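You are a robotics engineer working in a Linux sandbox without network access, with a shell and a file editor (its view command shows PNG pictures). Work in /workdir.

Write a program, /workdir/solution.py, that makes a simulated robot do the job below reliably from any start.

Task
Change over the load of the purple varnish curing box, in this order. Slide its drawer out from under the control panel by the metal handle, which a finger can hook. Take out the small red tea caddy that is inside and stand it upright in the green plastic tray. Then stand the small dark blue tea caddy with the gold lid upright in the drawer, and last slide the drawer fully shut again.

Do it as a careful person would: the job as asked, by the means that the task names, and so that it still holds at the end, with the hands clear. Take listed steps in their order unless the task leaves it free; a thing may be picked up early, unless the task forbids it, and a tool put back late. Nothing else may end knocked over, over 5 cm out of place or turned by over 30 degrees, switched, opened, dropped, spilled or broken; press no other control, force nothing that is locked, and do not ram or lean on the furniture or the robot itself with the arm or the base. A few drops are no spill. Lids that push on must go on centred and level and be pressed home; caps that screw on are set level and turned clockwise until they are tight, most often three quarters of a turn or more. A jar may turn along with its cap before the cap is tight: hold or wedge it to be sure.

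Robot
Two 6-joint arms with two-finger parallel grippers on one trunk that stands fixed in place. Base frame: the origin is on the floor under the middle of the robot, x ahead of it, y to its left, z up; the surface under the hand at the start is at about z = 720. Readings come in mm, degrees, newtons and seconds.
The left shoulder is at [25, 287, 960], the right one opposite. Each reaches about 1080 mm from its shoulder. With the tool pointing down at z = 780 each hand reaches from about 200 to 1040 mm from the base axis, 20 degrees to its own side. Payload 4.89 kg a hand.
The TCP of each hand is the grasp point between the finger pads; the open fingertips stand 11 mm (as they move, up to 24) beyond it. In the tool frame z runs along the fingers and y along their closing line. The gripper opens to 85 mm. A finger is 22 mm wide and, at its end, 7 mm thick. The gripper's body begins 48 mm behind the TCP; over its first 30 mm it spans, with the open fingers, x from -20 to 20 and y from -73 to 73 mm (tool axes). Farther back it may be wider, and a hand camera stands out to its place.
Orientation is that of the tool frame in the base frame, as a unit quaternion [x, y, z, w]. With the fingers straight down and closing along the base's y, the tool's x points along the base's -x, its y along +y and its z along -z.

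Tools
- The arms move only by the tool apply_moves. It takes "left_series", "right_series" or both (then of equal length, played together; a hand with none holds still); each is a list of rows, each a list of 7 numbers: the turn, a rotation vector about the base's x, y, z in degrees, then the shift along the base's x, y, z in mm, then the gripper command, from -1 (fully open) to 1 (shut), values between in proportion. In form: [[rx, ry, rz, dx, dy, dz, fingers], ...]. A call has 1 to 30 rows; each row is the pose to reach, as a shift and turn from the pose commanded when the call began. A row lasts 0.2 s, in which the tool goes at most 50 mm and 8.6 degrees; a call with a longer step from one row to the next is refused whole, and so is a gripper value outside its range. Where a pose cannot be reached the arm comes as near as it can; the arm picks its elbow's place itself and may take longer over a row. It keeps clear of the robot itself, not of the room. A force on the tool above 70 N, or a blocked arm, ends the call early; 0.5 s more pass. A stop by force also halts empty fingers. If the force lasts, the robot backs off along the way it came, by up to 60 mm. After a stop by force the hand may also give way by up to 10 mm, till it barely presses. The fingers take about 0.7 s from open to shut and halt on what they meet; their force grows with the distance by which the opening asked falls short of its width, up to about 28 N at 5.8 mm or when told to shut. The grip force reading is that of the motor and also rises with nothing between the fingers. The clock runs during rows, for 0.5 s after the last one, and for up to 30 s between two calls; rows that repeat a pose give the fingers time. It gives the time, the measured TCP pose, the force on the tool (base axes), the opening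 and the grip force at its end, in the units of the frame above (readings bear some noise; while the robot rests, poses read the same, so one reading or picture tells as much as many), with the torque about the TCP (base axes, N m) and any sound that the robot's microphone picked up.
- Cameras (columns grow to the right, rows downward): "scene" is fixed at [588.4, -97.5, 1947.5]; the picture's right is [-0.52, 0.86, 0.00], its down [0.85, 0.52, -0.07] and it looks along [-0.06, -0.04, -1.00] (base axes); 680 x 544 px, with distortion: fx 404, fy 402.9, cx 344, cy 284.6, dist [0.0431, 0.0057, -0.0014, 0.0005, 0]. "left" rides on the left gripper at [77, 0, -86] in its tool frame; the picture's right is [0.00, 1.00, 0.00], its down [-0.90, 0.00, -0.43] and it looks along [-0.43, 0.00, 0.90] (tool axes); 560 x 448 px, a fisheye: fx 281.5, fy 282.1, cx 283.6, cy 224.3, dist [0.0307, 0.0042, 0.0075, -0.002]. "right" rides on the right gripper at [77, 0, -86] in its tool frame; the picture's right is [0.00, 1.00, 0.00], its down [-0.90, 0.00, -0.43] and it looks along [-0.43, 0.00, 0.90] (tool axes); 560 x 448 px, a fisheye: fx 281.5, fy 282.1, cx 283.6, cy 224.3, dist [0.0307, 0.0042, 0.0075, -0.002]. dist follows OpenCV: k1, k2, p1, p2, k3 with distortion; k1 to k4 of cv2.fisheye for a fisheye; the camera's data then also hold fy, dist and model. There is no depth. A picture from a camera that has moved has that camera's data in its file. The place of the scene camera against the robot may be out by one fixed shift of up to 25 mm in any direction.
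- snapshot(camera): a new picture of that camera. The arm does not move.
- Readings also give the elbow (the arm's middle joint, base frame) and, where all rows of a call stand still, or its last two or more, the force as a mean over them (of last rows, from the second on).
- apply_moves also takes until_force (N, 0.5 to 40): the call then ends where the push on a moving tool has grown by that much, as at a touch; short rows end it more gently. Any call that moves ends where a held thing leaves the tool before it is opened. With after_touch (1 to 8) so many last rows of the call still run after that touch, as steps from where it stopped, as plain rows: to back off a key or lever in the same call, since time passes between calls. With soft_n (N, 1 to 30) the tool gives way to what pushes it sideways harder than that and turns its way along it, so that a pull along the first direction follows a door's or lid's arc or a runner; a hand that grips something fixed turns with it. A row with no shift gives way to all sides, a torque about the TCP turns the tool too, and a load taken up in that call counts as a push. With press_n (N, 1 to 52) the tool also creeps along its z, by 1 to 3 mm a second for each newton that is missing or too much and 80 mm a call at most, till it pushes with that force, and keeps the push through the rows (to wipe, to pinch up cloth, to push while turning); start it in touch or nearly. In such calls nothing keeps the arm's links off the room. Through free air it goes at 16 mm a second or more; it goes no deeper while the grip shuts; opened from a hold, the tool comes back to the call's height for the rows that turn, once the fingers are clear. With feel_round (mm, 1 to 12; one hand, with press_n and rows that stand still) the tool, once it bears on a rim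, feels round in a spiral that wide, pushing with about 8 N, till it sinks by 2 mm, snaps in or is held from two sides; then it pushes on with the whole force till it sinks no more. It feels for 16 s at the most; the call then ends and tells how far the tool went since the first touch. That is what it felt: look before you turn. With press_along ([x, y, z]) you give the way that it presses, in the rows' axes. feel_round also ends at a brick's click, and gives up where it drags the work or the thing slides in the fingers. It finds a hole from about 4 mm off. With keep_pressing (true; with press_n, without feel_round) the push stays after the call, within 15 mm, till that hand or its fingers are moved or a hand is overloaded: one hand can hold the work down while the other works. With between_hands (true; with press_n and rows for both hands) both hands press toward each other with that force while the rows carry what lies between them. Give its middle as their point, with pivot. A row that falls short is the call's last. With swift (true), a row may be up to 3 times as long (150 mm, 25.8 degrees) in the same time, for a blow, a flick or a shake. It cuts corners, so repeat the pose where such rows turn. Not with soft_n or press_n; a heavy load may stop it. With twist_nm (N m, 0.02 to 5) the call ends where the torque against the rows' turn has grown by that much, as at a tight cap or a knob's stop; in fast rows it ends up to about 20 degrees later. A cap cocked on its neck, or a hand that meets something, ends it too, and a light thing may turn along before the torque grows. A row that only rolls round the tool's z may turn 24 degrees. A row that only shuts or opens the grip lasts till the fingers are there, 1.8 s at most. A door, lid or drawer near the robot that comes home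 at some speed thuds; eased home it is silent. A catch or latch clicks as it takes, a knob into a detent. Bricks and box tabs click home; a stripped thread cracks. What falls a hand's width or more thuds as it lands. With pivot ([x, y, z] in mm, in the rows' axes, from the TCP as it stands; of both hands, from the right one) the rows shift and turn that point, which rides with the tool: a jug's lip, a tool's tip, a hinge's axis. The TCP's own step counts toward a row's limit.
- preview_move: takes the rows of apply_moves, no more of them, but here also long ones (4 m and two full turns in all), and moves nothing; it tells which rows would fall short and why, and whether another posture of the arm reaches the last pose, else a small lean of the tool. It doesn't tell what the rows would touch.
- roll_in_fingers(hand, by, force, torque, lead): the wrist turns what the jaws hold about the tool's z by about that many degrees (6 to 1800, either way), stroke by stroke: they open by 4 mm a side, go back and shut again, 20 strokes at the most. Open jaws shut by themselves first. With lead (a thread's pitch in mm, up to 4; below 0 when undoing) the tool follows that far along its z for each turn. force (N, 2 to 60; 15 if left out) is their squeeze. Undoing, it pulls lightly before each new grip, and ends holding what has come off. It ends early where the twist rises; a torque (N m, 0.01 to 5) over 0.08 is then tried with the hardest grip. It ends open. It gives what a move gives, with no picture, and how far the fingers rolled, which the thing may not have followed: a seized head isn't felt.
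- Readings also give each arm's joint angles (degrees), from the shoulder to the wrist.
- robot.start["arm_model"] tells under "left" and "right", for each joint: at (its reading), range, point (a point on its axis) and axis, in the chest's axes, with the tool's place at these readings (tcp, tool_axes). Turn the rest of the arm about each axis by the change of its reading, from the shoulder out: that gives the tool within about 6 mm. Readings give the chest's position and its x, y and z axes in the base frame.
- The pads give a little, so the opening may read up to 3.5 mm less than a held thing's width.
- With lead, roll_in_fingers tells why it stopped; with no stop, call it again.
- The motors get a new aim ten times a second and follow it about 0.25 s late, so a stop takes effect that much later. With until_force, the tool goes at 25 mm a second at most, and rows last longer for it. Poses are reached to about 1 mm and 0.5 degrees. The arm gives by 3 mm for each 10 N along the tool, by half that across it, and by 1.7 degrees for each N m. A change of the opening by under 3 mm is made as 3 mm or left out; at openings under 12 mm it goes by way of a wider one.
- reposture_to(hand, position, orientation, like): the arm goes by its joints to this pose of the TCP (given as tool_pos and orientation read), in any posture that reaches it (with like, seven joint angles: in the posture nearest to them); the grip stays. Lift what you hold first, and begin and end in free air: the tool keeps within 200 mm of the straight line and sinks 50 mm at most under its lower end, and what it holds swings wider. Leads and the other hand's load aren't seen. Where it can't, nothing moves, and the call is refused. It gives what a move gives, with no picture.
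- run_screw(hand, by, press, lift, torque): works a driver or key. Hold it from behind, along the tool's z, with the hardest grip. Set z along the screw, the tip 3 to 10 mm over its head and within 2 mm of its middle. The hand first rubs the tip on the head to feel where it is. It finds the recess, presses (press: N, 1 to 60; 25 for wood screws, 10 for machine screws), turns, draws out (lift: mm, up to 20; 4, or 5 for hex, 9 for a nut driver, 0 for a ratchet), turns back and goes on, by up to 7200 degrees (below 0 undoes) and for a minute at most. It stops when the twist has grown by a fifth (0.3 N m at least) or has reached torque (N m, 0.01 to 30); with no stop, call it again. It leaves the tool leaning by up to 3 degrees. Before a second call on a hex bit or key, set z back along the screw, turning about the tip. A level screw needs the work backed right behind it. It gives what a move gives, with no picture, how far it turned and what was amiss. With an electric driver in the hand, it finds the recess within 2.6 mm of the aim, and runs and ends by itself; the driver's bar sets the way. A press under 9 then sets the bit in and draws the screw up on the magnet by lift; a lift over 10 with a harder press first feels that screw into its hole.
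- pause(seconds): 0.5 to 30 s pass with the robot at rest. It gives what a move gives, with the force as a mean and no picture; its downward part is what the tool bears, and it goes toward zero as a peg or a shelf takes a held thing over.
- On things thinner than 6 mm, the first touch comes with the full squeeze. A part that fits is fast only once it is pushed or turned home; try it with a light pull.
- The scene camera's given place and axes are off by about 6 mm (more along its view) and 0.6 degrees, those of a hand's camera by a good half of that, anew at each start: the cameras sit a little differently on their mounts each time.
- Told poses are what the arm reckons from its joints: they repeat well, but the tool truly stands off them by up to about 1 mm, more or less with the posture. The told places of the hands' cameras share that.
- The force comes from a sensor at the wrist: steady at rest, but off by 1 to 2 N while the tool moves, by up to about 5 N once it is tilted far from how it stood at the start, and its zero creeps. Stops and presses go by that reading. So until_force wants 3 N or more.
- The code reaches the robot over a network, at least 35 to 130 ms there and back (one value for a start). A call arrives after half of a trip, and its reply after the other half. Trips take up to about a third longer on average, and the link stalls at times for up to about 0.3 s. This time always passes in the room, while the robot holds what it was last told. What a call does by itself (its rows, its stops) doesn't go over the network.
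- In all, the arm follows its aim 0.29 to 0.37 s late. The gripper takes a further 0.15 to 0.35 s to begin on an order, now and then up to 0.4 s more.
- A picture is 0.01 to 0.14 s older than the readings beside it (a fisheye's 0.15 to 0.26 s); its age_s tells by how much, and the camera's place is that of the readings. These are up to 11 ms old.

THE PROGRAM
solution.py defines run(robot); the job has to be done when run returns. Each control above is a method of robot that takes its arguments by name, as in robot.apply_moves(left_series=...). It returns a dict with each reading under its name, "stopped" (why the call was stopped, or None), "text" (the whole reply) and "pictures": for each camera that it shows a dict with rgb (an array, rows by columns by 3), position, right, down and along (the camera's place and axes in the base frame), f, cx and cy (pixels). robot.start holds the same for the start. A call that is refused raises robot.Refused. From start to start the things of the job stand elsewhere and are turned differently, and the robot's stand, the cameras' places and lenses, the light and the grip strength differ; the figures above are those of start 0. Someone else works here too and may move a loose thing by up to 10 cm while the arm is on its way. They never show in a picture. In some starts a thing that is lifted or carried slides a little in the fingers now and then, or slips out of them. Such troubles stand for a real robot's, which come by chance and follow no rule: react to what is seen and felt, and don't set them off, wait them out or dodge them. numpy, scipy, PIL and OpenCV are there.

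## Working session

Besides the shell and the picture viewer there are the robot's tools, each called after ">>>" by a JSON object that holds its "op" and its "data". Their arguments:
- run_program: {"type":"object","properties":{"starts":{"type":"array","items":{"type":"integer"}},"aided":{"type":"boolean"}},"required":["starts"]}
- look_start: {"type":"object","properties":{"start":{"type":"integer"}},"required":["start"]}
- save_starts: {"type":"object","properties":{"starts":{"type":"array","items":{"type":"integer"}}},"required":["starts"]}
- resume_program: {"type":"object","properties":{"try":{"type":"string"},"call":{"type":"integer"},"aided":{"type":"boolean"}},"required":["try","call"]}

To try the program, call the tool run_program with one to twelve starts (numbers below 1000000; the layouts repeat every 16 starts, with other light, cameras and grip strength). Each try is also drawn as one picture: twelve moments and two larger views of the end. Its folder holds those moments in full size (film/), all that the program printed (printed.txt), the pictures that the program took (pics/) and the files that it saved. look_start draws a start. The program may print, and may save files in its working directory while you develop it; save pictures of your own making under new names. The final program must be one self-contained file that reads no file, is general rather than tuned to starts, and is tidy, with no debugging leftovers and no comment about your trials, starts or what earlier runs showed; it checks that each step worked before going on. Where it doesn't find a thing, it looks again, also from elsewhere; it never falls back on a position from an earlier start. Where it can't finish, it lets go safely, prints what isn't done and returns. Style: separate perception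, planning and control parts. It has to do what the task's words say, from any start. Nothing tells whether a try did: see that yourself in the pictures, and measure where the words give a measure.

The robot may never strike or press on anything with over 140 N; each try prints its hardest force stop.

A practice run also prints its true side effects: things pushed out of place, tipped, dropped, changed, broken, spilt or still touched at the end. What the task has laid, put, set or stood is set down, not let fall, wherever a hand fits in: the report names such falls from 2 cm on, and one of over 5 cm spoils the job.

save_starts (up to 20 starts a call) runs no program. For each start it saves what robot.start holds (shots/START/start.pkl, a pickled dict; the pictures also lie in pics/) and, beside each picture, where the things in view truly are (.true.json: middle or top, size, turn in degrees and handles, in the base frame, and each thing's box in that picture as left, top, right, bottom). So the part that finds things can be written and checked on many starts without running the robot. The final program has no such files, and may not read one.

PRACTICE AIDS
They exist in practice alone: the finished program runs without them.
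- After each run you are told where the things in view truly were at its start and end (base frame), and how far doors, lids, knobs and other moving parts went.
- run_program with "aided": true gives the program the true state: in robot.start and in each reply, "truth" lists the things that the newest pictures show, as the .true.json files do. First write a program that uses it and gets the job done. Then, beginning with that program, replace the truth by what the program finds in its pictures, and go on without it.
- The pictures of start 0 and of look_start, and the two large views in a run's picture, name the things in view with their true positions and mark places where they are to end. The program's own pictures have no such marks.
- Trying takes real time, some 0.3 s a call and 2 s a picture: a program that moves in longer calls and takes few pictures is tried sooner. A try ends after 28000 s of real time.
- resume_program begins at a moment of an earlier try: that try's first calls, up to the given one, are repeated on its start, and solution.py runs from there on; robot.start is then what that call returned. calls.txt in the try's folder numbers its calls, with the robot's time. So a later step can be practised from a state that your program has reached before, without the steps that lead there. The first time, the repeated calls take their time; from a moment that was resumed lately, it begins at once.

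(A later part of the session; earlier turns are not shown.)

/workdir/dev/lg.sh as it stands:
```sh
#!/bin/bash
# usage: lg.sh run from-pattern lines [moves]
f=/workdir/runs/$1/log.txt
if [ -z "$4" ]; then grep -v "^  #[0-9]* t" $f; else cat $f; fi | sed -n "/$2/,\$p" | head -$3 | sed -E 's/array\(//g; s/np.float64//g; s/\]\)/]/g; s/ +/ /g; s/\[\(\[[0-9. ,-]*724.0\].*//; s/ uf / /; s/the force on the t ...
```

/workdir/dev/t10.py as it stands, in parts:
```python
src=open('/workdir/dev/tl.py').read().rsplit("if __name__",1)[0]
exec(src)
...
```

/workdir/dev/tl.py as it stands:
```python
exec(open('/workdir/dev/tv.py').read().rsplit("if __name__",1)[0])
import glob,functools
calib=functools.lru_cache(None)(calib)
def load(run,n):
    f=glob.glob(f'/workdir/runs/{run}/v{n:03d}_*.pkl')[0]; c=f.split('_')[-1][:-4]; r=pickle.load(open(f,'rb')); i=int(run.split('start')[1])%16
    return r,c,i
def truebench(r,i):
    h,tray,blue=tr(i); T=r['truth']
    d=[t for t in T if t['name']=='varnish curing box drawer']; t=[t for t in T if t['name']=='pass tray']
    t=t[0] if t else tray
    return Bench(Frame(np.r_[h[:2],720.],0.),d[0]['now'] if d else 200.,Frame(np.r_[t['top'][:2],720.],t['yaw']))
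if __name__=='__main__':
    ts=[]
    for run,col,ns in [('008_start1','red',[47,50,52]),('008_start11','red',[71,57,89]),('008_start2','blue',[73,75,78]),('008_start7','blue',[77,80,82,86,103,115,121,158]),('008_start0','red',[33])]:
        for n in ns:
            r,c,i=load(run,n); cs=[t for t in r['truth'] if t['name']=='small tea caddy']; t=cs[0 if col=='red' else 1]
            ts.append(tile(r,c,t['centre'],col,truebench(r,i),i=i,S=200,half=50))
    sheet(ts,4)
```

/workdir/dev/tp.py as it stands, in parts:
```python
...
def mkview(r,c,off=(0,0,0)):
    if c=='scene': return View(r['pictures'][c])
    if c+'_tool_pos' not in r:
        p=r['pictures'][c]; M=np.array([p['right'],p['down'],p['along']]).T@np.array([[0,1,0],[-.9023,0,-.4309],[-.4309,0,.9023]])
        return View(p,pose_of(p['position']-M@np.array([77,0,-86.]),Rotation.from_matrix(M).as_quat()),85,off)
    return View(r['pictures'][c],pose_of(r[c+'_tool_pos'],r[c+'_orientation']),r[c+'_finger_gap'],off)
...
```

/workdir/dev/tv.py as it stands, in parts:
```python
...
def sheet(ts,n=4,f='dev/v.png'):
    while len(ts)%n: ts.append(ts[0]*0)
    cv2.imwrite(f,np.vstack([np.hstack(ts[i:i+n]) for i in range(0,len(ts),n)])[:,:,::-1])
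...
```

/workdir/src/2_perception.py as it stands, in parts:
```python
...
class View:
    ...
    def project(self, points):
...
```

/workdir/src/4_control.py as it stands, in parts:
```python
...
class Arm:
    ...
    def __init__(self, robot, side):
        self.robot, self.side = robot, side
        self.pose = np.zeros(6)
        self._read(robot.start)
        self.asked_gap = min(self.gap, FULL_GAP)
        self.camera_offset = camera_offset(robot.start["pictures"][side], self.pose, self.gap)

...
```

>>> {"op": "run_program", "data": {"starts": [4,5,6,8,9,10,12,13,15], "aided": true}}

```text
start 4: the program ran to its end; ended at 300 s after 124 calls; force stops 0; side effects: none; picture: runs/010_start4/film.png
truly, at the start (base frame, mm): varnish curing box drawer middle [1110.0, 50.0, 775.0], slid to 0.0 (shut 0.0, open 200.0); pass tray top [345.0, 91.0, 724.0], turned 81.0 degrees; small tea caddy middle [524.0, -375.0, 738.0], turned -2.0 degrees; empty bobbin middle [565.0, 220.0, 733.0], turned -24.0 degrees; empty bobbin middle [565.0, 135.0, 733.0], turned -172.0 degrees; empty bobbin middle [565.0, 50.0, 733.0], turned 97.0 degrees; foam pad middle [620.0, 330.0, 728.0]; passed tray middle [345.0, 91.0, 755.0], turned 81.0 degrees; reject tray middle [400.0, 430.0, 755.0], turned -92.0 degrees
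truly, at the end (base frame, mm): varnish curing box drawer middle [1110.0, 50.0, 775.0], slid to 0.0 (shut 0.0, open 200.0); small tea caddy middle [367.0, 93.0, 742.0], turned 1.0 degrees; pass tray top [345.0, 91.0, 724.0], turned 81.0 degrees; small tea caddy middle [1140.0, 51.0, 770.0], turned -95.0 degrees; reject tray middle [400.0, 430.0, 755.0], turned -92.0 degrees; gift box lid middle [560.0, 780.0, 736.0], turned -91.0 degrees; drawer gift box middle [670.0, 550.0, 745.0], turned -90.0 degrees; gift box drawer middle [668.0, 550.0, 736.0], slid to 0.0 (shut 0.0, open 90.0)
truly, parts that move: varnish curing box drawer slides from 0 (shut) to 200 (open) mm: 0 at the start, 0 to 200 on the way, 0 at the end; gift box drawer slides from 0 (shut) to 90 (open) mm: 0 at the start, 0 to 0 on the way, 0 at the end; ribbon winder crank turns from 0 (shut) to 360 (open) degrees: 0 at the start, 0 to 0 on the way, 0 at the end; ribbon winder zero button slides from 0 (shut) to 5 (open) mm: -0 at the start, -0 to -0 on the way, -0 at the end; varnish curing box power switch turns from 0 (shut) to 90 (open) degrees: 0 at the start, 0 to 0 on the way, 0 at the end; varnish curing box start button slides from 0 (shut) to 5 (open) mm: -0 at the start, -0 to -0 on the way, -0 at the end; ribbon winder bobbin cup turns from 0 (shut) to 360 (open) degrees: 0 at the start, 0 to 0 on the way, 0 at the end
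Setback: the right arm was stopped in row 10 (right hand): the held thing left the tool; the commanded pose is now the measured one.
Done: shutting the drawer.

start 5: the program ran to its end; ended at 95 s after 43 calls; force stops 0; side effects: caddy is still touched; picture: runs/010_start5/film.png
truly, at the start (base frame, mm): varnish curing box drawer middle [1060.0, 50.0, 775.0], slid to 0.0 (shut 0.0, open 200.0); pass tray top [412.0, 60.0, 724.0], turned 110.0 degrees; small tea caddy middle [800.0, -622.0, 738.0], turned -121.0 degrees; empty bobbin middle [650.0, 131.0, 733.0], turned -24.0 degrees; foam pad middle [570.0, 330.0, 728.0]; empty bobbin middle [650.0, 46.0, 733.0], turned -172.0 degrees; passed tray middle [412.0, 60.0, 755.0], turned 110.0 degrees; ribbon winder crank middle [873.0, 385.0, 820.0], turned to 0.0 degrees (shut 0.0, open 360.0); empty bobbin middle [650.0, -39.0, 733.0], turned 97.0 degrees; varnish curing box power switch middle [978.0, 170.0, 895.0], turned to 0.0 degrees (shut 0.0, open 90.0); reject tray middle [350.0, 430.0, 755.0], turned -92.0 degrees; drawer gift box middle [620.0, 550.0, 745.0], turned -90.0 degrees; ribbon winder zero button middle [804.0, 490.0, 758.0], slid to -0.0 (shut 0.0, open 5.0); gift box drawer middle [618.0, 550.0, 736.0], slid to 0.0 (shut 0.0, open 90.0); varnish curing box start button middle [984.0, 90.0, 902.0], slid to -0.0 (shut 0.0, open 5.0)
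truly, at the end (base frame, mm): varnish curing box drawer middle [860.0, 50.0, 775.0], slid to 200.0 (shut 0.0, open 200.0); small tea caddy middle [966.0, 37.0, 770.0], turned 167.0 degrees; pass tray top [412.0, 60.0, 724.0], turned 110.0 degrees; small tea caddy middle [800.0, -622.0, 738.0], turned -121.0 degrees; varnish curing box drawer compartment top [914.0, 50.0, 752.0], turned -90.0 degrees; varnish curing box start button middle [984.0, 90.0, 902.0], slid to -0.0 (shut 0.0, open 5.0); varnish curing box power switch middle [978.0, 170.0, 895.0], turned to 0.0 degrees (shut 0.0, open 90.0); satin lining middle [1000.0, 290.0, 720.0], its own corners [[920.0, 230.0, 720.0], [1080.0, 230.0, 720.0], [1080.0, 350.0, 720.0], [920.0, 350.0, 720.0]], 100% lying open; empty bobbin middle [650.0, 46.0, 733.0], turned -172.0 degrees; empty bobbin middle [650.0, -39.0, 733.0], turned 97.0 degrees; empty bobbin middle [650.0, 131.0, 733.0], turned -24.0 degrees; ribbon winder crank middle [873.0, 385.0, 820.0], turned to 0.0 degrees (shut 0.0, open 360.0)
truly, parts that move: varnish curing box drawer slides from 0 (shut) to 200 (open) mm: 0 at the start, 0 to 200 on the way, 200 at the end; ribbon winder crank turns from 0 (shut) to 360 (open) degrees: 0 at the start, 0 to 0 on the way, 0 at the end; varnish curing box power switch turns from 0 (shut) to 90 (open) degrees: 0 at the start, 0 to 0 on the way, 0 at the end; ribbon winder zero button slides from 0 (shut) to 5 (open) mm: -0 at the start, -0 to -0 on the way, -0 at the end; gift box drawer slides from 0 (shut) to 90 (open) mm: 0 at the start, 0 to 0 on the way, 0 at the end; varnish curing box start button slides from 0 (shut) to 5 (open) mm: -0 at the start, -0 to -0 on the way, -0 at the end; ribbon winder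 bobbin cup turns from 0 (shut) to 360 (open) degrees: 0 at the start, 0 to 0 on the way, 0 at the end
Setback: the red caddy slipped from the fingers.
Leaving out one view: there is no clear way for the left arm.
Stopped: there is no clear way for the left arm. Not done: standing the red caddy in the tray; standing the blue caddy in the drawer; shutting the drawer.
The arms stay where they are: there is no clear way for the left arm.

start 6: the program ran to its end; ended at 101 s after 45 calls; force stops 0; side effects: none; picture: runs/010_start6/film.png
truly, at the start (base frame, mm): varnish curing box drawer middle [1060.0, 50.0, 775.0], slid to 0.0 (shut 0.0, open 200.0); small tea caddy middle [1133.0, -22.0, 770.0], turned -155.0 degrees; pass tray top [363.0, 105.0, 724.0], turned -112.0 degrees; small tea caddy middle [803.0, -496.0, 738.0], turned -129.0 degrees; empty bobbin middle [583.0, 220.0, 733.0], turned -24.0 degrees; empty bobbin middle [583.0, 135.0, 733.0], turned -172.0 degrees; foam pad middle [570.0, 330.0, 728.0]; ribbon winder crank middle [873.0, 385.0, 820.0], turned to 0.0 degrees (shut 0.0, open 360.0); empty bobbin middle [583.0, 50.0, 733.0], turned 97.0 degrees; varnish curing box power switch middle [978.0, 170.0, 895.0], turned to 0.0 degrees (shut 0.0, open 90.0); varnish curing box start button middle [984.0, 90.0, 902.0], slid to -0.0 (shut 0.0, open 5.0); ribbon winder zero button middle [804.0, 490.0, 758.0], slid to -0.0 (shut 0.0, open 5.0); passed tray middle [363.0, 105.0, 755.0], turned -112.0 degrees; drawer gift box middle [620.0, 550.0, 745.0], turned -90.0 degrees
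truly, at the end (base frame, mm): varnish curing box drawer middle [860.0, 50.0, 775.0], slid to 200.0 (shut 0.0, open 200.0); small tea caddy middle [674.0, 31.0, 738.0], turned 177.0 degrees; pass tray top [363.0, 105.0, 724.0], turned -112.0 degrees; small tea caddy middle [803.0, -496.0, 738.0], turned -129.0 degrees; varnish curing box drawer compartment top [914.0, 50.0, 752.0], turned -90.0 degrees; varnish curing box start button middle [984.0, 90.0, 902.0], slid to -0.0 (shut 0.0, open 5.0); varnish curing box power switch middle [978.0, 170.0, 895.0], turned to 0.0 degrees (shut 0.0, open 90.0); satin lining middle [1000.0, 290.0, 720.0], its own corners [[920.0, 230.0, 720.0], [1080.0, 230.0, 720.0], [1080.0, 350.0, 720.0], [920.0, 350.0, 720.0]], 100% lying open; empty bobbin middle [583.0, 50.0, 733.0], turned 97.0 degrees; empty bobbin middle [583.0, 135.0, 733.0], turned -172.0 degrees; ribbon winder crank middle [873.0, 385.0, 820.0], turned to 0.0 degrees (shut 0.0, open 360.0); empty bobbin middle [583.0, 220.0, 733.0], turned -24.0 degrees
truly, parts that move: varnish curing box drawer slides from 0 (shut) to 200 (open) mm: 0 at the start, 0 to 200 on the way, 200 at the end; ribbon winder crank turns from 0 (shut) to 360 (open) degrees: 0 at the start, 0 to 0 on the way, 0 at the end; varnish curing box power switch turns from 0 (shut) to 90 (open) degrees: 0 at the start, 0 to 0 on the way, 0 at the end; varnish curing box start button slides from 0 (shut) to 5 (open) mm: -0 at the start, -0 to -0 on the way, -0 at the end; ribbon winder zero button slides from 0 (shut) to 5 (open) mm: -0 at the start, -0 to -0 on the way, -0 at the end; gift box drawer slides from 0 (shut) to 90 (open) mm: 0 at the start, 0 to 0 on the way, 0 at the end; ribbon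 winder bobbin cup turns from 0 (shut) to 360 (open) degrees: 0 at the start, 0 to 0 on the way, 0 at the end
Setback: the red caddy slipped from the fingers.
Leaving out one view: there is no clear way for the left arm.
Leaving out one view: there is no clear way for the left arm.
Stopped: there is no clear way for the left arm. Not done: standing the red caddy in the tray; standing the blue caddy in the drawer; shutting the drawer.
The arms stay where they are: there is no clear way for the left arm.

start 8: the program ran to its end; ended at 10 s after 3 calls; force stops 0; side effects: none; picture: runs/010_start8/film.png
truly, at the start (base frame, mm): varnish curing box drawer middle [1110.0, 0.0, 775.0], slid to 0.0 (shut 0.0, open 200.0); pass tray top [335.0, 22.0, 724.0], turned -99.0 degrees; small tea caddy middle [660.0, -444.0, 738.0], turned 69.0 degrees; empty bobbin middle [700.0, -142.0, 733.0], turned 97.0 degrees; foam pad middle [620.0, 280.0, 728.0]; empty bobbin middle [700.0, -57.0, 733.0], turned -172.0 degrees; empty bobbin middle [700.0, 28.0, 733.0], turned -24.0 degrees; reject tray middle [400.0, 380.0, 755.0], turned -92.0 degrees; passed tray middle [335.0, 22.0, 755.0], turned -99.0 degrees; ribbon winder crank middle [923.0, 335.0, 820.0], turned to 0.0 degrees (shut 0.0, open 360.0); drawer gift box middle [670.0, 500.0, 745.0], turned -90.0 degrees; gift box drawer middle [668.0, 500.0, 736.0], slid to 0.0 (shut 0.0, open 90.0)
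truly, at the end (base frame, mm): varnish curing box drawer middle [1110.0, 0.0, 775.0], slid to 0.0 (shut 0.0, open 200.0); pass tray top [335.0, 22.0, 724.0], turned -99.0 degrees; small tea caddy middle [660.0, -444.0, 738.0], turned 69.0 degrees; reject tray middle [400.0, 380.0, 755.0], turned -92.0 degrees; gift box lid middle [560.0, 730.0, 736.0], turned -91.0 degrees; drawer gift box middle [670.0, 500.0, 745.0], turned -90.0 degrees; gift box drawer middle [668.0, 500.0, 736.0], slid to 0.0 (shut 0.0, open 90.0)
truly, parts that move: varnish curing box drawer slides from 0 (shut) to 200 (open) mm: 0 at the start, 0 to 0 on the way, 0 at the end; ribbon winder crank turns from 0 (shut) to 360 (open) degrees: 0 at the start, 0 to 0 on the way, 0 at the end; gift box drawer slides from 0 (shut) to 90 (open) mm: 0 at the start, 0 to 0 on the way, 0 at the end
Stopped: neither arm has room to work the drawer's handle. Not done: finding the box and the tray; opening the drawer; standing the red caddy in the tray; standing the blue caddy in the drawer; shutting the drawer.

start 9: the program ran to its end; ended at 256 s after 105 calls; force stops 0; side effects: none; picture: runs/010_start9/film.png
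truly, at the start (base frame, mm): varnish curing box drawer middle [1110.0, 50.0, 775.0], slid to 0.0 (shut 0.0, open 200.0); small tea caddy middle [1098.0, -11.0, 770.0], turned 56.0 degrees; pass tray top [392.0, -26.0, 724.0], turned 159.0 degrees; small tea caddy middle [768.0, -319.0, 738.0], turned -17.0 degrees; empty bobbin middle [700.0, 52.0, 733.0], turned -24.0 degrees; foam pad middle [620.0, 330.0, 728.0]; passed tray middle [392.0, -26.0, 755.0], turned 159.0 degrees; empty bobbin middle [700.0, -33.0, 733.0], turned -172.0 degrees; empty bobbin middle [700.0, -118.0, 733.0], turned 97.0 degrees; reject tray middle [400.0, 430.0, 755.0], turned -92.0 degrees
truly, at the end (base frame, mm): varnish curing box drawer middle [1110.0, 50.0, 775.0], slid to 0.0 (shut 0.0, open 200.0); small tea caddy middle [378.0, -28.0, 742.0], turned 55.0 degrees; pass tray top [392.0, -26.0, 724.0], turned 159.0 degrees; small tea caddy middle [1088.0, 0.0, 770.0], turned -17.0 degrees; reject tray middle [400.0, 430.0, 755.0], turned -92.0 degrees; gift box lid middle [560.0, 780.0, 736.0], turned -91.0 degrees; drawer gift box middle [670.0, 550.0, 745.0], turned -90.0 degrees; gift box drawer middle [668.0, 550.0, 736.0], slid to 0.0 (shut 0.0, open 90.0)
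truly, parts that move: varnish curing box drawer slides from 0 (shut) to 200 (open) mm: 0 at the start, 0 to 200 on the way, 0 at the end; gift box drawer slides from 0 (shut) to 90 (open) mm: 0 at the start, 0 to 0 on the way, 0 at the end; ribbon winder crank turns from 0 (shut) to 360 (open) degrees: 0 at the start, 0 to 0 on the way, 0 at the end; ribbon winder zero button slides from 0 (shut) to 5 (open) mm: -0 at the start, -0 to -0 on the way, -0 at the end; varnish curing box power switch turns from 0 (shut) to 90 (open) degrees: 0 at the start, 0 to 0 on the way, 0 at the end; varnish curing box start button slides from 0 (shut) to 5 (open) mm: -0 at the start, -0 to -0 on the way, -0 at the end; ribbon winder bobbin cup turns from 0 (shut) to 360 (open) degrees: 0 at the start, 0 to 0 on the way, 0 at the end
Done: shutting the drawer.

start 10: the program ran to its end; ended at 237 s after 104 calls; force stops 0; side effects: none; picture: runs/010_start10/film.png
truly, at the start (base frame, mm): varnish curing box drawer middle [1110.0, 50.0, 775.0], slid to 0.0 (shut 0.0, open 200.0); small tea caddy middle [1128.0, 125.0, 770.0], turned -38.0 degrees; pass tray top [450.0, 12.0, 724.0], turned -144.0 degrees; small tea caddy middle [646.0, -394.0, 738.0], turned 159.0 degrees; foam pad middle [620.0, 330.0, 728.0]; ribbon winder crank middle [923.0, 385.0, 820.0], turned to 0.0 degrees (shut 0.0, open 360.0); empty bobbin middle [700.0, -81.0, 733.0], turned 97.0 degrees; ribbon winder zero button middle [854.0, 490.0, 758.0], slid to -0.0 (shut 0.0, open 5.0); drawer gift box middle [670.0, 550.0, 745.0], turned -90.0 degrees; empty bobbin middle [700.0, 89.0, 733.0], turned -24.0 degrees; gift box drawer middle [668.0, 550.0, 736.0], slid to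 0.0 (shut 0.0, open 90.0); varnish curing box power switch middle [1028.0, 170.0, 895.0], turned to 0.0 degrees (shut 0.0, open 90.0); passed tray middle [450.0, 12.0, 755.0], turned -144.0 degrees; empty bobbin middle [700.0, 4.0, 733.0], turned -172.0 degrees; reject tray middle [400.0, 430.0, 755.0], turned -92.0 degrees
truly, at the end (base frame, mm): varnish curing box drawer middle [1110.0, 50.0, 775.0], slid to 0.0 (shut 0.0, open 200.0); small tea caddy middle [432.0, 4.0, 742.0], turned -39.0 degrees; pass tray top [450.0, 12.0, 724.0], turned -144.0 degrees; reject tray middle [400.0, 430.0, 755.0], turned -92.0 degrees; gift box lid middle [560.0, 780.0, 736.0], turned -91.0 degrees; drawer gift box middle [670.0, 550.0, 745.0], turned -90.0 degrees; gift box drawer middle [668.0, 550.0, 736.0], slid to 0.0 (shut 0.0, open 90.0)
truly, parts that move: varnish curing box drawer slides from 0 (shut) to 200 (open) mm: 0 at the start, 0 to 200 on the way, 0 at the end; ribbon winder crank turns from 0 (shut) to 360 (open) degrees: 0 at the start, 0 to 0 on the way, 0 at the end; ribbon winder zero button slides from 0 (shut) to 5 (open) mm: -0 at the start, -0 to -0 on the way, -0 at the end; gift box drawer slides from 0 (shut) to 90 (open) mm: 0 at the start, 0 to 0 on the way, 0 at the end; varnish curing box power switch turns from 0 (shut) to 90 (open) degrees: 0 at the start, 0 to 0 on the way, 0 at the end; varnish curing box start button slides from 0 (shut) to 5 (open) mm: -0 at the start, -0 to -0 on the way, -0 at the end; ribbon winder bobbin cup turns from 0 (shut) to 360 (open) degrees: 0 at the start, 0 to 0 on the way, 0 at the end
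Done: shutting the drawer.

start 12: the program ran to its end; ended at 248 s after 114 calls; force stops 0; side effects: none; picture: runs/010_start12/film.png
truly, at the start (base frame, mm): varnish curing box drawer middle [1060.0, 50.0, 775.0], slid to 0.0 (shut 0.0, open 200.0); pass tray top [383.0, 47.0, 724.0], turned 8.0 degrees; small tea caddy middle [931.0, -577.0, 738.0], turned 60.0 degrees; empty bobbin middle [650.0, 58.0, 733.0], turned -24.0 degrees; foam pad middle [570.0, 330.0, 728.0]; passed tray middle [383.0, 47.0, 755.0], turned 8.0 degrees; empty bobbin middle [650.0, -27.0, 733.0], turned -172.0 degrees; empty bobbin middle [650.0, -112.0, 733.0], turned 97.0 degrees; reject tray middle [350.0, 430.0, 755.0], turned -92.0 degrees; ribbon winder crank middle [873.0, 385.0, 820.0], turned to 0.0 degrees (shut 0.0, open 360.0)
truly, at the end (base frame, mm): varnish curing box drawer middle [1060.0, 50.0, 775.0], slid to 0.0 (shut 0.0, open 200.0); small tea caddy middle [392.0, 21.0, 742.0], turned -36.0 degrees; pass tray top [383.0, 47.0, 724.0], turned 8.0 degrees; small tea caddy middle [1036.0, 51.0, 770.0], turned 59.0 degrees; reject tray middle [350.0, 430.0, 755.0], turned -92.0 degrees; drawer gift box middle [620.0, 550.0, 745.0], turned -90.0 degrees; gift box drawer middle [618.0, 550.0, 736.0], slid to 0.0 (shut 0.0, open 90.0); gift box lid middle [510.0, 780.0, 736.0], turned -91.0 degrees; foam pad middle [570.0, 330.0, 728.0]
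truly, parts that move: varnish curing box drawer slides from 0 (shut) to 200 (open) mm: 0 at the start, 0 to 200 on the way, 0 at the end; ribbon winder crank turns from 0 (shut) to 360 (open) degrees: 0 at the start, 0 to 0 on the way, 0 at the end; gift box drawer slides from 0 (shut) to 90 (open) mm: 0 at the start, 0 to 0 on the way, 0 at the end; ribbon winder zero button slides from 0 (shut) to 5 (open) mm: -0 at the start, -0 to -0 on the way, -0 at the end; varnish curing box power switch turns from 0 (shut) to 90 (open) degrees: 0 at the start, 0 to 0 on the way, 0 at the end; ribbon winder bobbin cup turns from 0 (shut) to 360 (open) degrees: 0 at the start, 0 to 0 on the way, 0 at the end; varnish curing box start button slides from 0 (shut) to 5 (open) mm: -0 at the start, -0 to -0 on the way, -0 at the end
Setback: the blue caddy has been moved.
Done: shutting the drawer.

start 13: the program ran to its end; ended at 242 s after 106 calls; force stops 0; side effects: none; picture: runs/010_start13/film.png
truly, at the start (base frame, mm): varnish curing box drawer middle [1110.0, 50.0, 775.0], slid to 0.0 (shut 0.0, open 200.0); small tea caddy middle [1116.0, 103.0, 770.0], turned -78.0 degrees; pass tray top [366.0, 116.0, 724.0], turned -156.0 degrees; small tea caddy middle [687.0, -344.0, 738.0], turned -58.0 degrees; varnish curing box drawer compartment top [1164.0, 50.0, 752.0], turned -90.0 degrees; foam pad middle [620.0, 330.0, 728.0]; empty bobbin middle [658.0, 220.0, 733.0], turned -24.0 degrees; empty bobbin middle [658.0, 135.0, 733.0], turned -172.0 degrees; ribbon winder crank middle [923.0, 385.0, 820.0], turned to 0.0 degrees (shut 0.0, open 360.0); drawer gift box middle [670.0, 550.0, 745.0], turned -90.0 degrees; gift box drawer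 middle [668.0, 550.0, 736.0], slid to 0.0 (shut 0.0, open 90.0); ribbon winder zero button middle [854.0, 490.0, 758.0], slid to -0.0 (shut 0.0, open 5.0); empty bobbin middle [658.0, 50.0, 733.0], turned 97.0 degrees; reject tray middle [400.0, 430.0, 755.0], turned -92.0 degrees; varnish curing box power switch middle [1028.0, 170.0, 895.0], turned to 0.0 degrees (shut 0.0, open 90.0)
truly, at the end (base frame, mm): varnish curing box drawer middle [1110.0, 50.0, 775.0], slid to 0.0 (shut 0.0, open 200.0); small tea caddy middle [345.0, 125.0, 742.0], turned -77.0 degrees; pass tray top [366.0, 116.0, 724.0], turned -156.0 degrees; small tea caddy middle [1087.0, 2.0, 770.0], turned -58.0 degrees; reject tray middle [400.0, 430.0, 755.0], turned -92.0 degrees; gift box lid middle [560.0, 780.0, 736.0], turned -91.0 degrees; drawer gift box middle [670.0, 550.0, 745.0], turned -90.0 degrees; gift box drawer middle [668.0, 550.0, 736.0], slid to 0.0 (shut 0.0, open 90.0)
truly, parts that move: varnish curing box drawer slides from 0 (shut) to 200 (open) mm: 0 at the start, 0 to 200 on the way, 0 at the end; ribbon winder crank turns from 0 (shut) to 360 (open) degrees: 0 at the start, 0 to 0 on the way, 0 at the end; gift box drawer slides from 0 (shut) to 90 (open) mm: 0 at the start, 0 to 0 on the way, 0 at the end; ribbon winder zero button slides from 0 (shut) to 5 (open) mm: -0 at the start, -0 to -0 on the way, -0 at the end; varnish curing box power switch turns from 0 (shut) to 90 (open) degrees: 0 at the start, 0 to 0 on the way, 0 at the end; varnish curing box start button slides from 0 (shut) to 5 (open) mm: -0 at the start, -0 to -0 on the way, -0 at the end; ribbon winder bobbin cup turns from 0 (shut) to 360 (open) degrees: 0 at the start, 0 to 0 on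 the way, 0 at the end
Done: shutting the drawer.

start 15: the program ran to its end; ended at 266 s after 118 calls; force stops 0; side effects: none; picture: runs/010_start15/film.png
truly, at the start (base frame, mm): varnish curing box drawer middle [1060.0, 0.0, 775.0], slid to 0.0 (shut 0.0, open 200.0); pass tray top [392.0, 43.0, 724.0], turned -151.0 degrees; small tea caddy middle [607.0, -365.0, 738.0], turned -123.0 degrees; foam pad middle [570.0, 280.0, 728.0]; empty bobbin middle [650.0, 69.0, 733.0], turned -24.0 degrees; passed tray middle [392.0, 43.0, 755.0], turned -151.0 degrees; empty bobbin middle [650.0, -16.0, 733.0], turned -172.0 degrees; empty bobbin middle [650.0, -101.0, 733.0], turned 97.0 degrees; reject tray middle [350.0, 380.0, 755.0], turned -92.0 degrees; ribbon winder crank middle [873.0, 335.0, 820.0], turned to 0.0 degrees (shut 0.0, open 360.0); drawer gift box middle [620.0, 500.0, 745.0], turned -90.0 degrees; gift box drawer middle [618.0, 500.0, 736.0], slid to 0.0 (shut 0.0, open 90.0); ribbon winder zero button middle [804.0, 440.0, 758.0], slid to -0.0 (shut 0.0, open 5.0)
truly, at the end (base frame, mm): varnish curing box drawer middle [1060.0, 0.0, 775.0], slid to 0.0 (shut 0.0, open 200.0); small tea caddy middle [382.0, 46.0, 742.0], turned -23.0 degrees; pass tray top [392.0, 43.0, 724.0], turned -151.0 degrees; reject tray middle [350.0, 380.0, 755.0], turned -92.0 degrees; gift box lid middle [510.0, 730.0, 736.0], turned -91.0 degrees; drawer gift box middle [620.0, 500.0, 745.0], turned -90.0 degrees; gift box drawer middle [618.0, 500.0, 736.0], slid to 0.0 (shut 0.0, open 90.0)
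truly, parts that move: varnish curing box drawer slides from 0 (shut) to 200 (open) mm: 0 at the start, 0 to 200 on the way, 0 at the end; ribbon winder crank turns from 0 (shut) to 360 (open) degrees: 0 at the start, 0 to 0 on the way, 0 at the end; gift box drawer slides from 0 (shut) to 90 (open) mm: 0 at the start, 0 to 0 on the way, 0 at the end; ribbon winder zero button slides from 0 (shut) to 5 (open) mm: -0 at the start, -0 to -0 on the way, -0 at the end; varnish curing box power switch turns from 0 (shut) to 90 (open) degrees: 0 at the start, 0 to 0 on the way, 0 at the end; ribbon winder bobbin cup turns from 0 (shut) to 360 (open) degrees: 0 at the start, 0 to 0 on the way, 0 at the end; varnish curing box start button slides from 0 (shut) to 5 (open) mm: -0 at the start, -0 to -0 on the way, -0 at the end
Setback: the right arm was stopped in row 14 (right hand): the held thing left the tool; the commanded pose is now the measured one.
Done: shutting the drawer.
```

```bash
cd /workdir && for r in 5 6; do echo == $r; W=260 dev/lg.sh 010_start$r "PLAN" 100 m | tail -22; done; echo == 8; cat runs/010_start8/log.txt | cut -c1-250; grep -h "leant" runs/010*/log.txt | head
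```

```text
== 5
 PLAN Carry(side='left', pick=[958.4, 36.2, 780.5, 0. , 0. , 36. ], opening=(80.0), goal='tray', height=18.0, place=[446.2, 22.5, 752.5, -67.5, 0. , 36. ], release=(80.0)) room [15.]
 #31 t68.1 l n23 [-12.6 -12.3 89.2 23.7 -69.7 -53.4 -0.9] -> [913.9 35.9 900.5 -0.4 0.1 35.6] F [0.8, 0.7, 0.6] gap 80.0 []
 #32 snap left [([966.0, 37.0, 770.0], 0), ([800.0, -622.0, 738.0], 0)] 
 find_caddies [([964.6, 37.3, 770. ], [0., 0., 1.], 0.9, 1)]
 PLAN Carry(side='left', pick=[956.9, 37.3, 780.5, 0. , 0. , 36. ], opening=(80.0), goal='tray', height=18.0, place=[446.2, 22.5, 752.5, -67.5, 0. , 36. ], release=(80.0)) room [15.5]
 #33 t72.5 l n3 [-0.1 -0.4 0.5 -2. 1.4 -0.5 -0.9] -> [912.1 37.8 899.9 0.1 -0. 36.4] F [0.6, 0.1, 1.1] gap 80.0 []
 #34 t76.8 l n18 [ 0. 0. 0. 44.8 -0.5 -74.4 -0.9] uf6.0 -> [957.1 37.5 825.9 0.1 -0. 36.4] F [0.9, 0.4, 1.2] gap 80.0 []
 #35 snap left [([966.0, 37.0, 770.0], 0), ([800.0, -622.0, 738.0], 0)] 
 find_caddies [([963.4, 37.3, 770. ], [0., 0., 1.], 0.93, 1)]
 #36 t78.7 l n3 [ 0. 0.4 -0.1 -1.3 -0.2 -0.4 -0.9] -> [955.2 37.1 825.3 0.1 -0.3 35.7] F [0.5, 0.3, 0.9] gap 80.0 []
 #37 t81.3 l n9 [ 0. 0. 0. 0.6 0.2 -44.8 -0.9] uf6.0 -> [956.1 37.3 780.4 0.1 -0.3 35.7] F [1.0, 0.1, 1.0] gap 80.0 []
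 #38 t83.9 l n3 [0. 0. 0. 0. 0. 0. 1.] -> [956. 37.3 780.4 0.1 -0.3 35.7] F [0.6, 0.4, 0.7] gap 48.0 []
 #39 t85.5 l n5 [ 0. 0. 0. 0. 0. 45. 1.] -> [956. 37.5 825.1 0.1 -0.3 35.7] F [1.1, -0.3, 0.7] gap 36.4 stopped in row 5 (left hand): the held thing left the tool; the commanded pose is now the measured one []
 #40 t87.7 l n7 [ 0. 0. 0. -45. -0. 74.9 1. ] -> [910.7 37.5 899.5 0.1 -0.3 35.7] F [0.6, 0.5, 0.4] gap 0.0 []
 #41 t89.1 l n3 [ 0.3 -0.3 -0.1 1.2 -0.2 0.5 1. ] -> [911.9 37.7 900.5 0.1 -0.3 35.7] F [0.3, 0.2, 0.6] gap 0.0 []
 #42 t93.5 l n18 [ 0. 0. 0. 45. -0.4 -75. 1. ] uf5.0 -> [957.3 37. 825.7 0.2 -0.1 36.3] F [0.8, 0.0, 0.9] gap 0.0 []
 #43 t95.3 l n8 [ 0. 0. 0. -0.4 0.3 -30.2 1. ] uf5.0 -> [957.2 36.9 813.8 0.2 -0.1 36.4] F [0.8, 0.3, 1.9] gap 0.0 stopped in row 6 (left hand): TOUCH
Setback: the red caddy slipped from the fingers.
Leaving out one view: there is no clear way for the left arm.
Stopped: there is no clear way for the left arm. Not done: standing the red caddy in the tray; standing the blue caddy in the drawer; shutting the drawer.
The arms stay where they are: there is no clear way for the left arm.
real time 150 s
== 6
 find_caddies [([930.7, -22.8, 770. ], [0., 0., 1.], 0.9, 1)]
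 PLAN Carry(side='left', pick=[926.3, -20.3, 782. , -30. , 0. , 22.5], opening=(66.0), goal='tray', height=18.0, place=[396.1, 99.5, 754. , -67.5, 0. , 22.5], release=(80.0)) room [13.4]
 #33 t69.7 l n3 [-0. -0.3 0.2 -0.1 -2.5 -0.5 -0.6] -> [910.7 -19.6 899.4 -30.1 0.2 22.6] F [-0.3, 0.5, 0.5] gap 66.4 []
 #34 t73.4 l n15 [ 0. 0. 0. 15.6 -0.7 -72.4 -0.6] uf6.0 -> [926.2 -20.3 827.6 -30.1 0.1 22.7] F [-0.4, 0.2, 0.5] gap 66.4 []
 #35 snap left [([933.0, -22.0, 770.0], 0), ([803.0, -496.0, 738.0], 0)] 
 find_caddies [([930.8, -22.1, 770. ], [0., 0., 1.], 0.93, 1)]
 #36 t75.0 l n3 [-0. 0.2 0.1 0.3 0.7 -0.6 -0.6] -> [927.2 -19.3 826.9 -29.8 -0.1 22.2] F [-1.1, 0.0, 0.4] gap 66.4 []
 #37 t77.6 l n9 [ 0. 0. 0. -0.7 -0.3 -44.9 -0.6] uf6.0 -> [925.6 -20.4 781.3 -29.8 -0. 22.3] F [-0.1, 0.5, 1.0] gap 66.4 []
 #38 t79.9 l n3 [0. 0. 0. 0. 0. 0. 1.] -> [925.6 -20.3 781.6 -29.6 0.1 22.3] F [-0.4, 0.4, 0.7] gap 47.6 []
 #39 t81.6 l n5 [ 0. 0. 0. 0. 0. 45. 1.] -> [925.8 -20.1 826.3 -29.8 -0. 22.3] F [-0.5, 0.2, 0.2] gap 47.6 []
 #40 t83.5 l n6 [ 0. 0. 0. -15. -0. 73.7 1. ] -> [910.7 -20.3 900.3 -29.8 -0. 22.3] F [-0.2, 0.2, -0.8] gap 47.6 []
 #41 t87.4 l n17 [ -0. -0.1 -18.8 -257.3 59.9 109.9 1. ] -> [ 656. 39.4 1009. -48.6 -0.1 22.5] F [0.3, -0.1, -0.1] gap 30.4 stopped in row 17 (left hand): the held thing left the tool; the commanded pose is now the measured one ['heard: thud']
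 #42 t91.5 l n17 [ 0.1 0. 18.7 254.7 -59.7 -109. 1. ] -> [910.2 -19.7 900.5 -30.2 -0.1 22.5] F [-0.7, 0.4, 0.6] gap 0.0 []
 #43 t95.4 l n16 [ 0. 0. 0. 16.1 -0.6 -73.5 1. ] uf5.0 -> [926.8 -20.2 826. -30.2 -0.1 22.5] F [-0.4, -0.1, 0.4] gap 0.0 []
 #44 t97.7 l n8 [ 0. 0. 0. -0.5 -0.1 -29. 1. ] uf5.0 -> [926. -20.9 797.9 -30.2 -0.1 22.5] F [0.1, 0.0, 0.5] gap 0.0 []
 #45 t100.9 l n14 [ 0. 0. 0. 0.3 0.6 -27.9 1. ] uf5.0 -> [926.1 -20.6 778.2 -30.2 -0.1 22.5] F [-0.3, -0.3, 1.3] gap 0.0 stopped in row 13 (left hand): TOUCH
Setback: the red caddy slipped from the fingers.
Leaving out one view: there is no clear way for the left arm.
Leaving out one view: there is no clear way for the left arm.
Stopped: there is no clear way for the left arm. Not done: standing the red caddy in the tray; standing the blue caddy in the drawer; shutting the drawer.
The arms stay where they are: there is no clear way for the left arm.
real time 162 s
== 8
    camera_offset [1.7 2.8 2.5]
    camera_offset [-1.3 -1.1  1.6]
  #1 t5.1 l n18 [   0.     0.     0.  -198.2  383.6   37.3   -1. ] uf -> [ 379.7  560.  1050.2   -0.     0.    -0. ] F [-0.1, 0.3, 0.0] gap 85.0  []
  #2 t9.4 r n18 [   0.     0.     0.  -311.  -292.9   61.    -1. ] uf -> [ 379.9 -559.7 1050.    -0.     0.    -0. ] F [-1.0, 0.4, 0.4] gap 85.0  []
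  #3 snap scene [([660.0, -444.0, 738.0], 0)] [([335.0, 22.0, 724.0], -99.0)] [([[989.0, 0.0, 788.0]], 0.0)]
    find_box Frame(origin=array([1013.9,   -3.9,  720. ]), yaw=np.float64(-1.821201266277363))
    find_tray (Frame(origin=array([349.1,  22.3, 720. ]), yaw=np.float64(79.87761314384394)), np.float64(0.9986356105642725))
Stopped: neither arm has room to work the drawer's handle. Not done: finding the box and the tray; opening the drawer; standing the red caddy in the tray; standing the blue caddy in the drawer; shutting the drawer.
real time 16 s
```

```bash
cd /workdir && for r in 4 15; do echo == $r; grep -B9 -A14 "^Setback" runs/010_start$r/log.txt | sed -E 's/array\(//g; s/np.float64//g; s/\]\)/]/g; s/ +/ /g; s/\[\(\[[0-9. ,-]*724.0\].*//; s/ uf / /; s/the force on the tool changed.*/TOUCH/' | cut -c1-300; done
```

```text
== 4
 #59 snap right [([367.0, 93.0, 742.0], 0), ([524.0, -375.0, 738.0], 0)] 
 find_caddies [([ 523.6, -374.9, 738. ], [0., 0., 1.], 0.88, 1)]
 #60 t142.4 r n3 [ 0.1 -0.1 0.2 -0.5 0.7 0. -0.9] -> [ 521.1 -374.9 795.9 0.3 -0.1 8.9] F [1.3, -0.3, 1.1] gap 80.5 []
 #61 t145.4 r n10 [ 0. 0. 0. 0.4 0. -45.1 -0.9] uf6.0 -> [ 521.7 -374.9 751.2 0.3 -0.1 8.9] F [1.5, -0.2, 0.7] gap 80.5 []
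 #62 t147.3 r n3 [0. 0. 0. 0. 0. 0. 1.] -> [ 521.5 -374.8 751.4 0.3 -0.1 8.9] F [1.7, 0.2, 1.0] gap 47.9 []
 #63 t149.1 r n5 [ 0. 0. 0. 0. 0. 45. 1.] -> [ 521.5 -374.9 796.1 0.4 0.2 8.7] F [1.0, 0.3, -0.7] gap 47.9 []
 #64 t151.4 r n8 [ 0. 0. 0. 0. 0. 103.9 1. ] -> [ 521.3 -374.5 900.3 0.4 0.1 8.8] F [1.2, -0.3, -1.0] gap 47.9 []
 #65 t155.4 r n16 [ -0. -0.1 -0.2 182. 189. -0.1 1. ] -> [ 703.4 -185.2 899.6 0.4 0.1 8.9] F [1.3, 0.1, 0.3] gap 47.9 []
 #66 t158.1 r n16 [ -0.1 -0.1 -0.4 182. 188.7 0.4 1. ] -> [825.6 -59.3 900.6 -0.2 0.2 9.1] F [1.4, -0.3, -0.4] gap 23.1 stopped in row 10 (right hand): the held thing left the tool; the commanded pose is now the measured one ['heard: thud']
Setback: the right arm was stopped in row 10 (right hand): the held thing left the tool; the commanded pose is now the measured one.
 #67 t161.9 r n15 [ -0.1 -5.5 0.1 -178.7 -157.6 19.3 1. ] -> [ 646.7 -217. 919.8 -0.1 0.2 14.2] F [2.1, 0.4, 0.1] gap 0.0 []
 #68 t165.7 r n15 [ -0.2 -5.7 0.1 -178.4 -157.5 19.5 1. ] -> [ 468.2 -374.3 939. -0. -0.1 19.9] F [2.0, 0.3, -0.1] gap 0.0 []
 #69 t167.8 r n3 [ 0. 0. 0. 0. 0. 0. -1.] -> [ 468.3 -374.3 938.9 -0. -0.1 19.9] F [1.8, 0.4, 0.3] gap 84.7 []
 #70 snap right [([367.0, 93.0, 742.0], 0), ([779.0, -97.0, 738.0], 0)] 
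 find_caddies []
 #71 t173.2 r n20 [ 0. -0.1 -90. 55. 54.9 0.4 -1. ] -> [ 523.3 -319.6 939.5 -89.8 0.1 20.2] F [-0.9, 0.0, -0.3] gap 84.7 []
 #72 snap right [([367.0, 93.0, 742.0], 0), ([779.0, -97.0, 738.0], 0)] 
 find_caddies []
 #73 t179.0 r n24 [ 15.7 16. 88.8 -143.3 -240.4 110.5 -1. ] -> [ 380.1 -559.6 1050. -0.1 -0.1 0. ] F [1.2, 0.5, 0.8] gap 84.7 []
 #74 snap scene [([367.0, 93.0, 742.0], 0), ([779.0, -97.0, 738.0], 0)] 
 find_caddies [([364.3, 99.1, 742. ], [0., 0., 1.], 0.87, 0), ([777.5, -95.1, 738. ], [0., 0., 1.], 0.79, 0), ([676.7, 566.8, 738. ], [0., 0., 1.], 0.62, 0), ([ 176.5, -304.7, 738. ], [-0., -0., -1.], 0.52, 1)]
 #75 t185.8 r n23 [ 0.1 -20. 0.1 342.3 464.5 -110.7 -1. ] -> [722. -94.9 939.5 -0.4 -0.1 19.8] F [2.0, -0.7, -0.7] gap 84.7 []
 #76 snap right [([367.0, 93.0, 742.0], 0), ([779.0, -97.0, 738.0], 0)] 
 find_caddies [([777.7, -97.4, 738. ], [0., 0., 1.], 0.87, 1)]
== 15
 #58 t131.0 r n21 [ 0. 0. 0. -0. -0.1 -104.1 -0.9] uf6.0 -> [ 605.9 -365.2 795.7 0.2 -0.1 4.7] F [0.6, 0.2, 0.2] gap 80.5 []
 #59 snap right [([382.0, 46.0, 742.0], 0), ([607.0, -365.0, 738.0], 0)] 
 find_caddies [([ 606.7, -365.1, 738. ], [0., 0., 1.], 0.88, 1)]
 #60 t132.7 r n3 [ 0.1 0.2 -0.3 -0.2 0.1 0.3 -0.9] -> [ 605.8 -365.3 795.8 -0.4 0.2 4.4] F [0.5, 0.6, 0.3] gap 80.5 []
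 #61 t135.2 r n9 [ 0. 0. 0. -0.1 0.2 -44.8 -0.9] uf6.0 -> [ 605.8 -365.3 751.2 -0.4 0.2 4.4] F [-0.1, 0.3, 0.1] gap 80.5 []
 #62 t137.8 r n3 [0. 0. 0. 0. 0. 0. 1.] -> [ 605.8 -365.3 751.4 -0.4 0.2 4.4] F [0.1, 0.3, 0.4] gap 48.0 []
 #63 t139.5 r n5 [ 0. 0. 0. 0. 0. 45. 1.] -> [ 605.3 -365.1 796.2 -0.4 0.2 4.4] F [0.4, 0.1, -0.6] gap 48.0 []
 #64 t141.8 r n8 [ 0. 0. 0. 0. 0. 103.8 1. ] -> [ 605.5 -365. 900.1 -0.4 0.2 4.4] F [0.3, 0.5, -0.9] gap 48.0 []
 #65 t145.3 r n26 [ -0.2 -0.1 0.4 254.9 366.8 -0.1 1. ] -> [ 746.2 -164.2 900. 0. 0.1 4.4] F [0.1, -0.3, 0.0] gap 16.0 stopped in row 14 (right hand): the held thing left the tool; the commanded pose is now the measured one ['heard: thud']
Setback: the right arm was stopped in row 14 (right hand): the held thing left the tool; the commanded pose is now the measured one.
 #66 t149.5 r n17 [ -0.1 -15.6 -0. -194.7 -200.8 39.3 1. ] -> [ 550.9 -365. 939.2 0.1 -0. 20. ] F [1.2, 0.6, -0.5] gap 0.0 []
 #67 t151.8 r n3 [ 0. 0. 0. 0. 0. 0. -1.] -> [ 550.9 -364.9 939.1 0.1 -0. 20. ] F [0.7, 0.9, -0.6] gap 85.2 []
 #68 snap right [([382.0, 46.0, 742.0], 0), ([708.0, -190.0, 738.0], 0)] 
 find_caddies [([ 709.1, -188.6, 738. ], [0., 0., 1.], 0.75, 1)]
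 #69 t155.2 r n10 [ 0. 0. -0.1 103.2 176.3 0.2 -1. ] -> [ 654.3 -188.9 939.6 0.1 -0.1 20. ] F [0.4, 0.1, -0.3] gap 85.2 []
 #70 snap right [([382.0, 46.0, 742.0], 0), ([708.0, -190.0, 738.0], 0)] 
 find_caddies [([ 708.9, -190.1, 738. ], [0., 0., 1.], 0.85, 1)]
 PLAN Carry(side='right', pick=[ 707.9, -190. , 751. , -7.6, 0. , 4.5], opening=(80.0), goal='drawer', height=18.0, place=[860.4, 1.9, 783. , -7.6, 0. , 4.5], release=(80.0)) room [24.6]
 #71 t162.3 r n7 [ 1.1 15.5 -7.6 53.6 -1.1 -39.6 -0.9] -> [ 707.5 -190. 899.8 -7.9 -0. 4.5] F [-0.4, 0.3, 0.1] gap 80.5 []
 #72 snap right [([382.0, 46.0, 742.0], 0), ([708.0, -190.0, 738.0], 0)] 
 find_caddies [([ 708.9, -190.5, 738. ], [0., 0., 1.], 0.86, 0)]
 PLAN Carry(side='right', pick=[ 707.9, -190.3, 751. , -7.6, 0. , 4.5], opening=(80.0), goal='drawer', height=18.0, place=[860.4, 1.9, 783. , -7.6, 0. , 4.5], release=(80.0)) room [24.9]
 #73 t168.6 r n3 [ 0. -0. 0.4 0.4 -0.3 0.2 -0.9] -> [ 708.7 -189.9 899.7 -7.3 0.1 4.5] F [-0.5, 0.4, -0.1] gap 80.5 []
 #74 t173.5 r n21 [ 0. 0. 0. -0.8 -0.4 -103.7 -0.9] uf6.0 -> [ 707.9 -190.7 797. -7.3 0.1 4.5] F [-0.2, 0.3, 0.2] gap 80.5 []
```

```bash
cd /workdir && cat > dev/t12.py <<'E'
exec(open('/workdir/dev/tl.py').read().rsplit("if __name__",1)[0])
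fs={}
for f in sorted(glob.glob('/workdir/runs/0*/v00[2-5]_scene.pkl')): fs[int(f.split('start')[1].split('/')[0])]=f
def top(v,img,z=733):
    xs,ys=np.meshgrid(np.arange(1000,200,-2.5),np.arange(450,-500,-2.5),indexing='ij')
    u=v.project(np.c_[xs.ravel(),ys.ravel(),np.full(xs.size,z)]).reshape(*xs.shape,2).astype(np.float32)
    return cv2.remap(img,u[...,0],u[...,1],cv2.INTER_LINEAR)
if __name__=='__main__':
  ts=[]
  for i,f in sorted(fs.items()):
    r=pickle.load(open(f,'rb')); v=mkview(r,'scene'); rgb=r['pictures']['scene']['rgb']
    o=rgb.copy(); m=~v.masks['bare']; o[m]=o[m]//2+np.array([127,0,0],np.uint8)
    t=top(v,o); cv2.putText(t,str(i),(3,20),0,.7,(0,0,255),2); ts.append(t)
  sheet(ts,4)
E
python3 dev/t12.py
```

```text
(no output)
```

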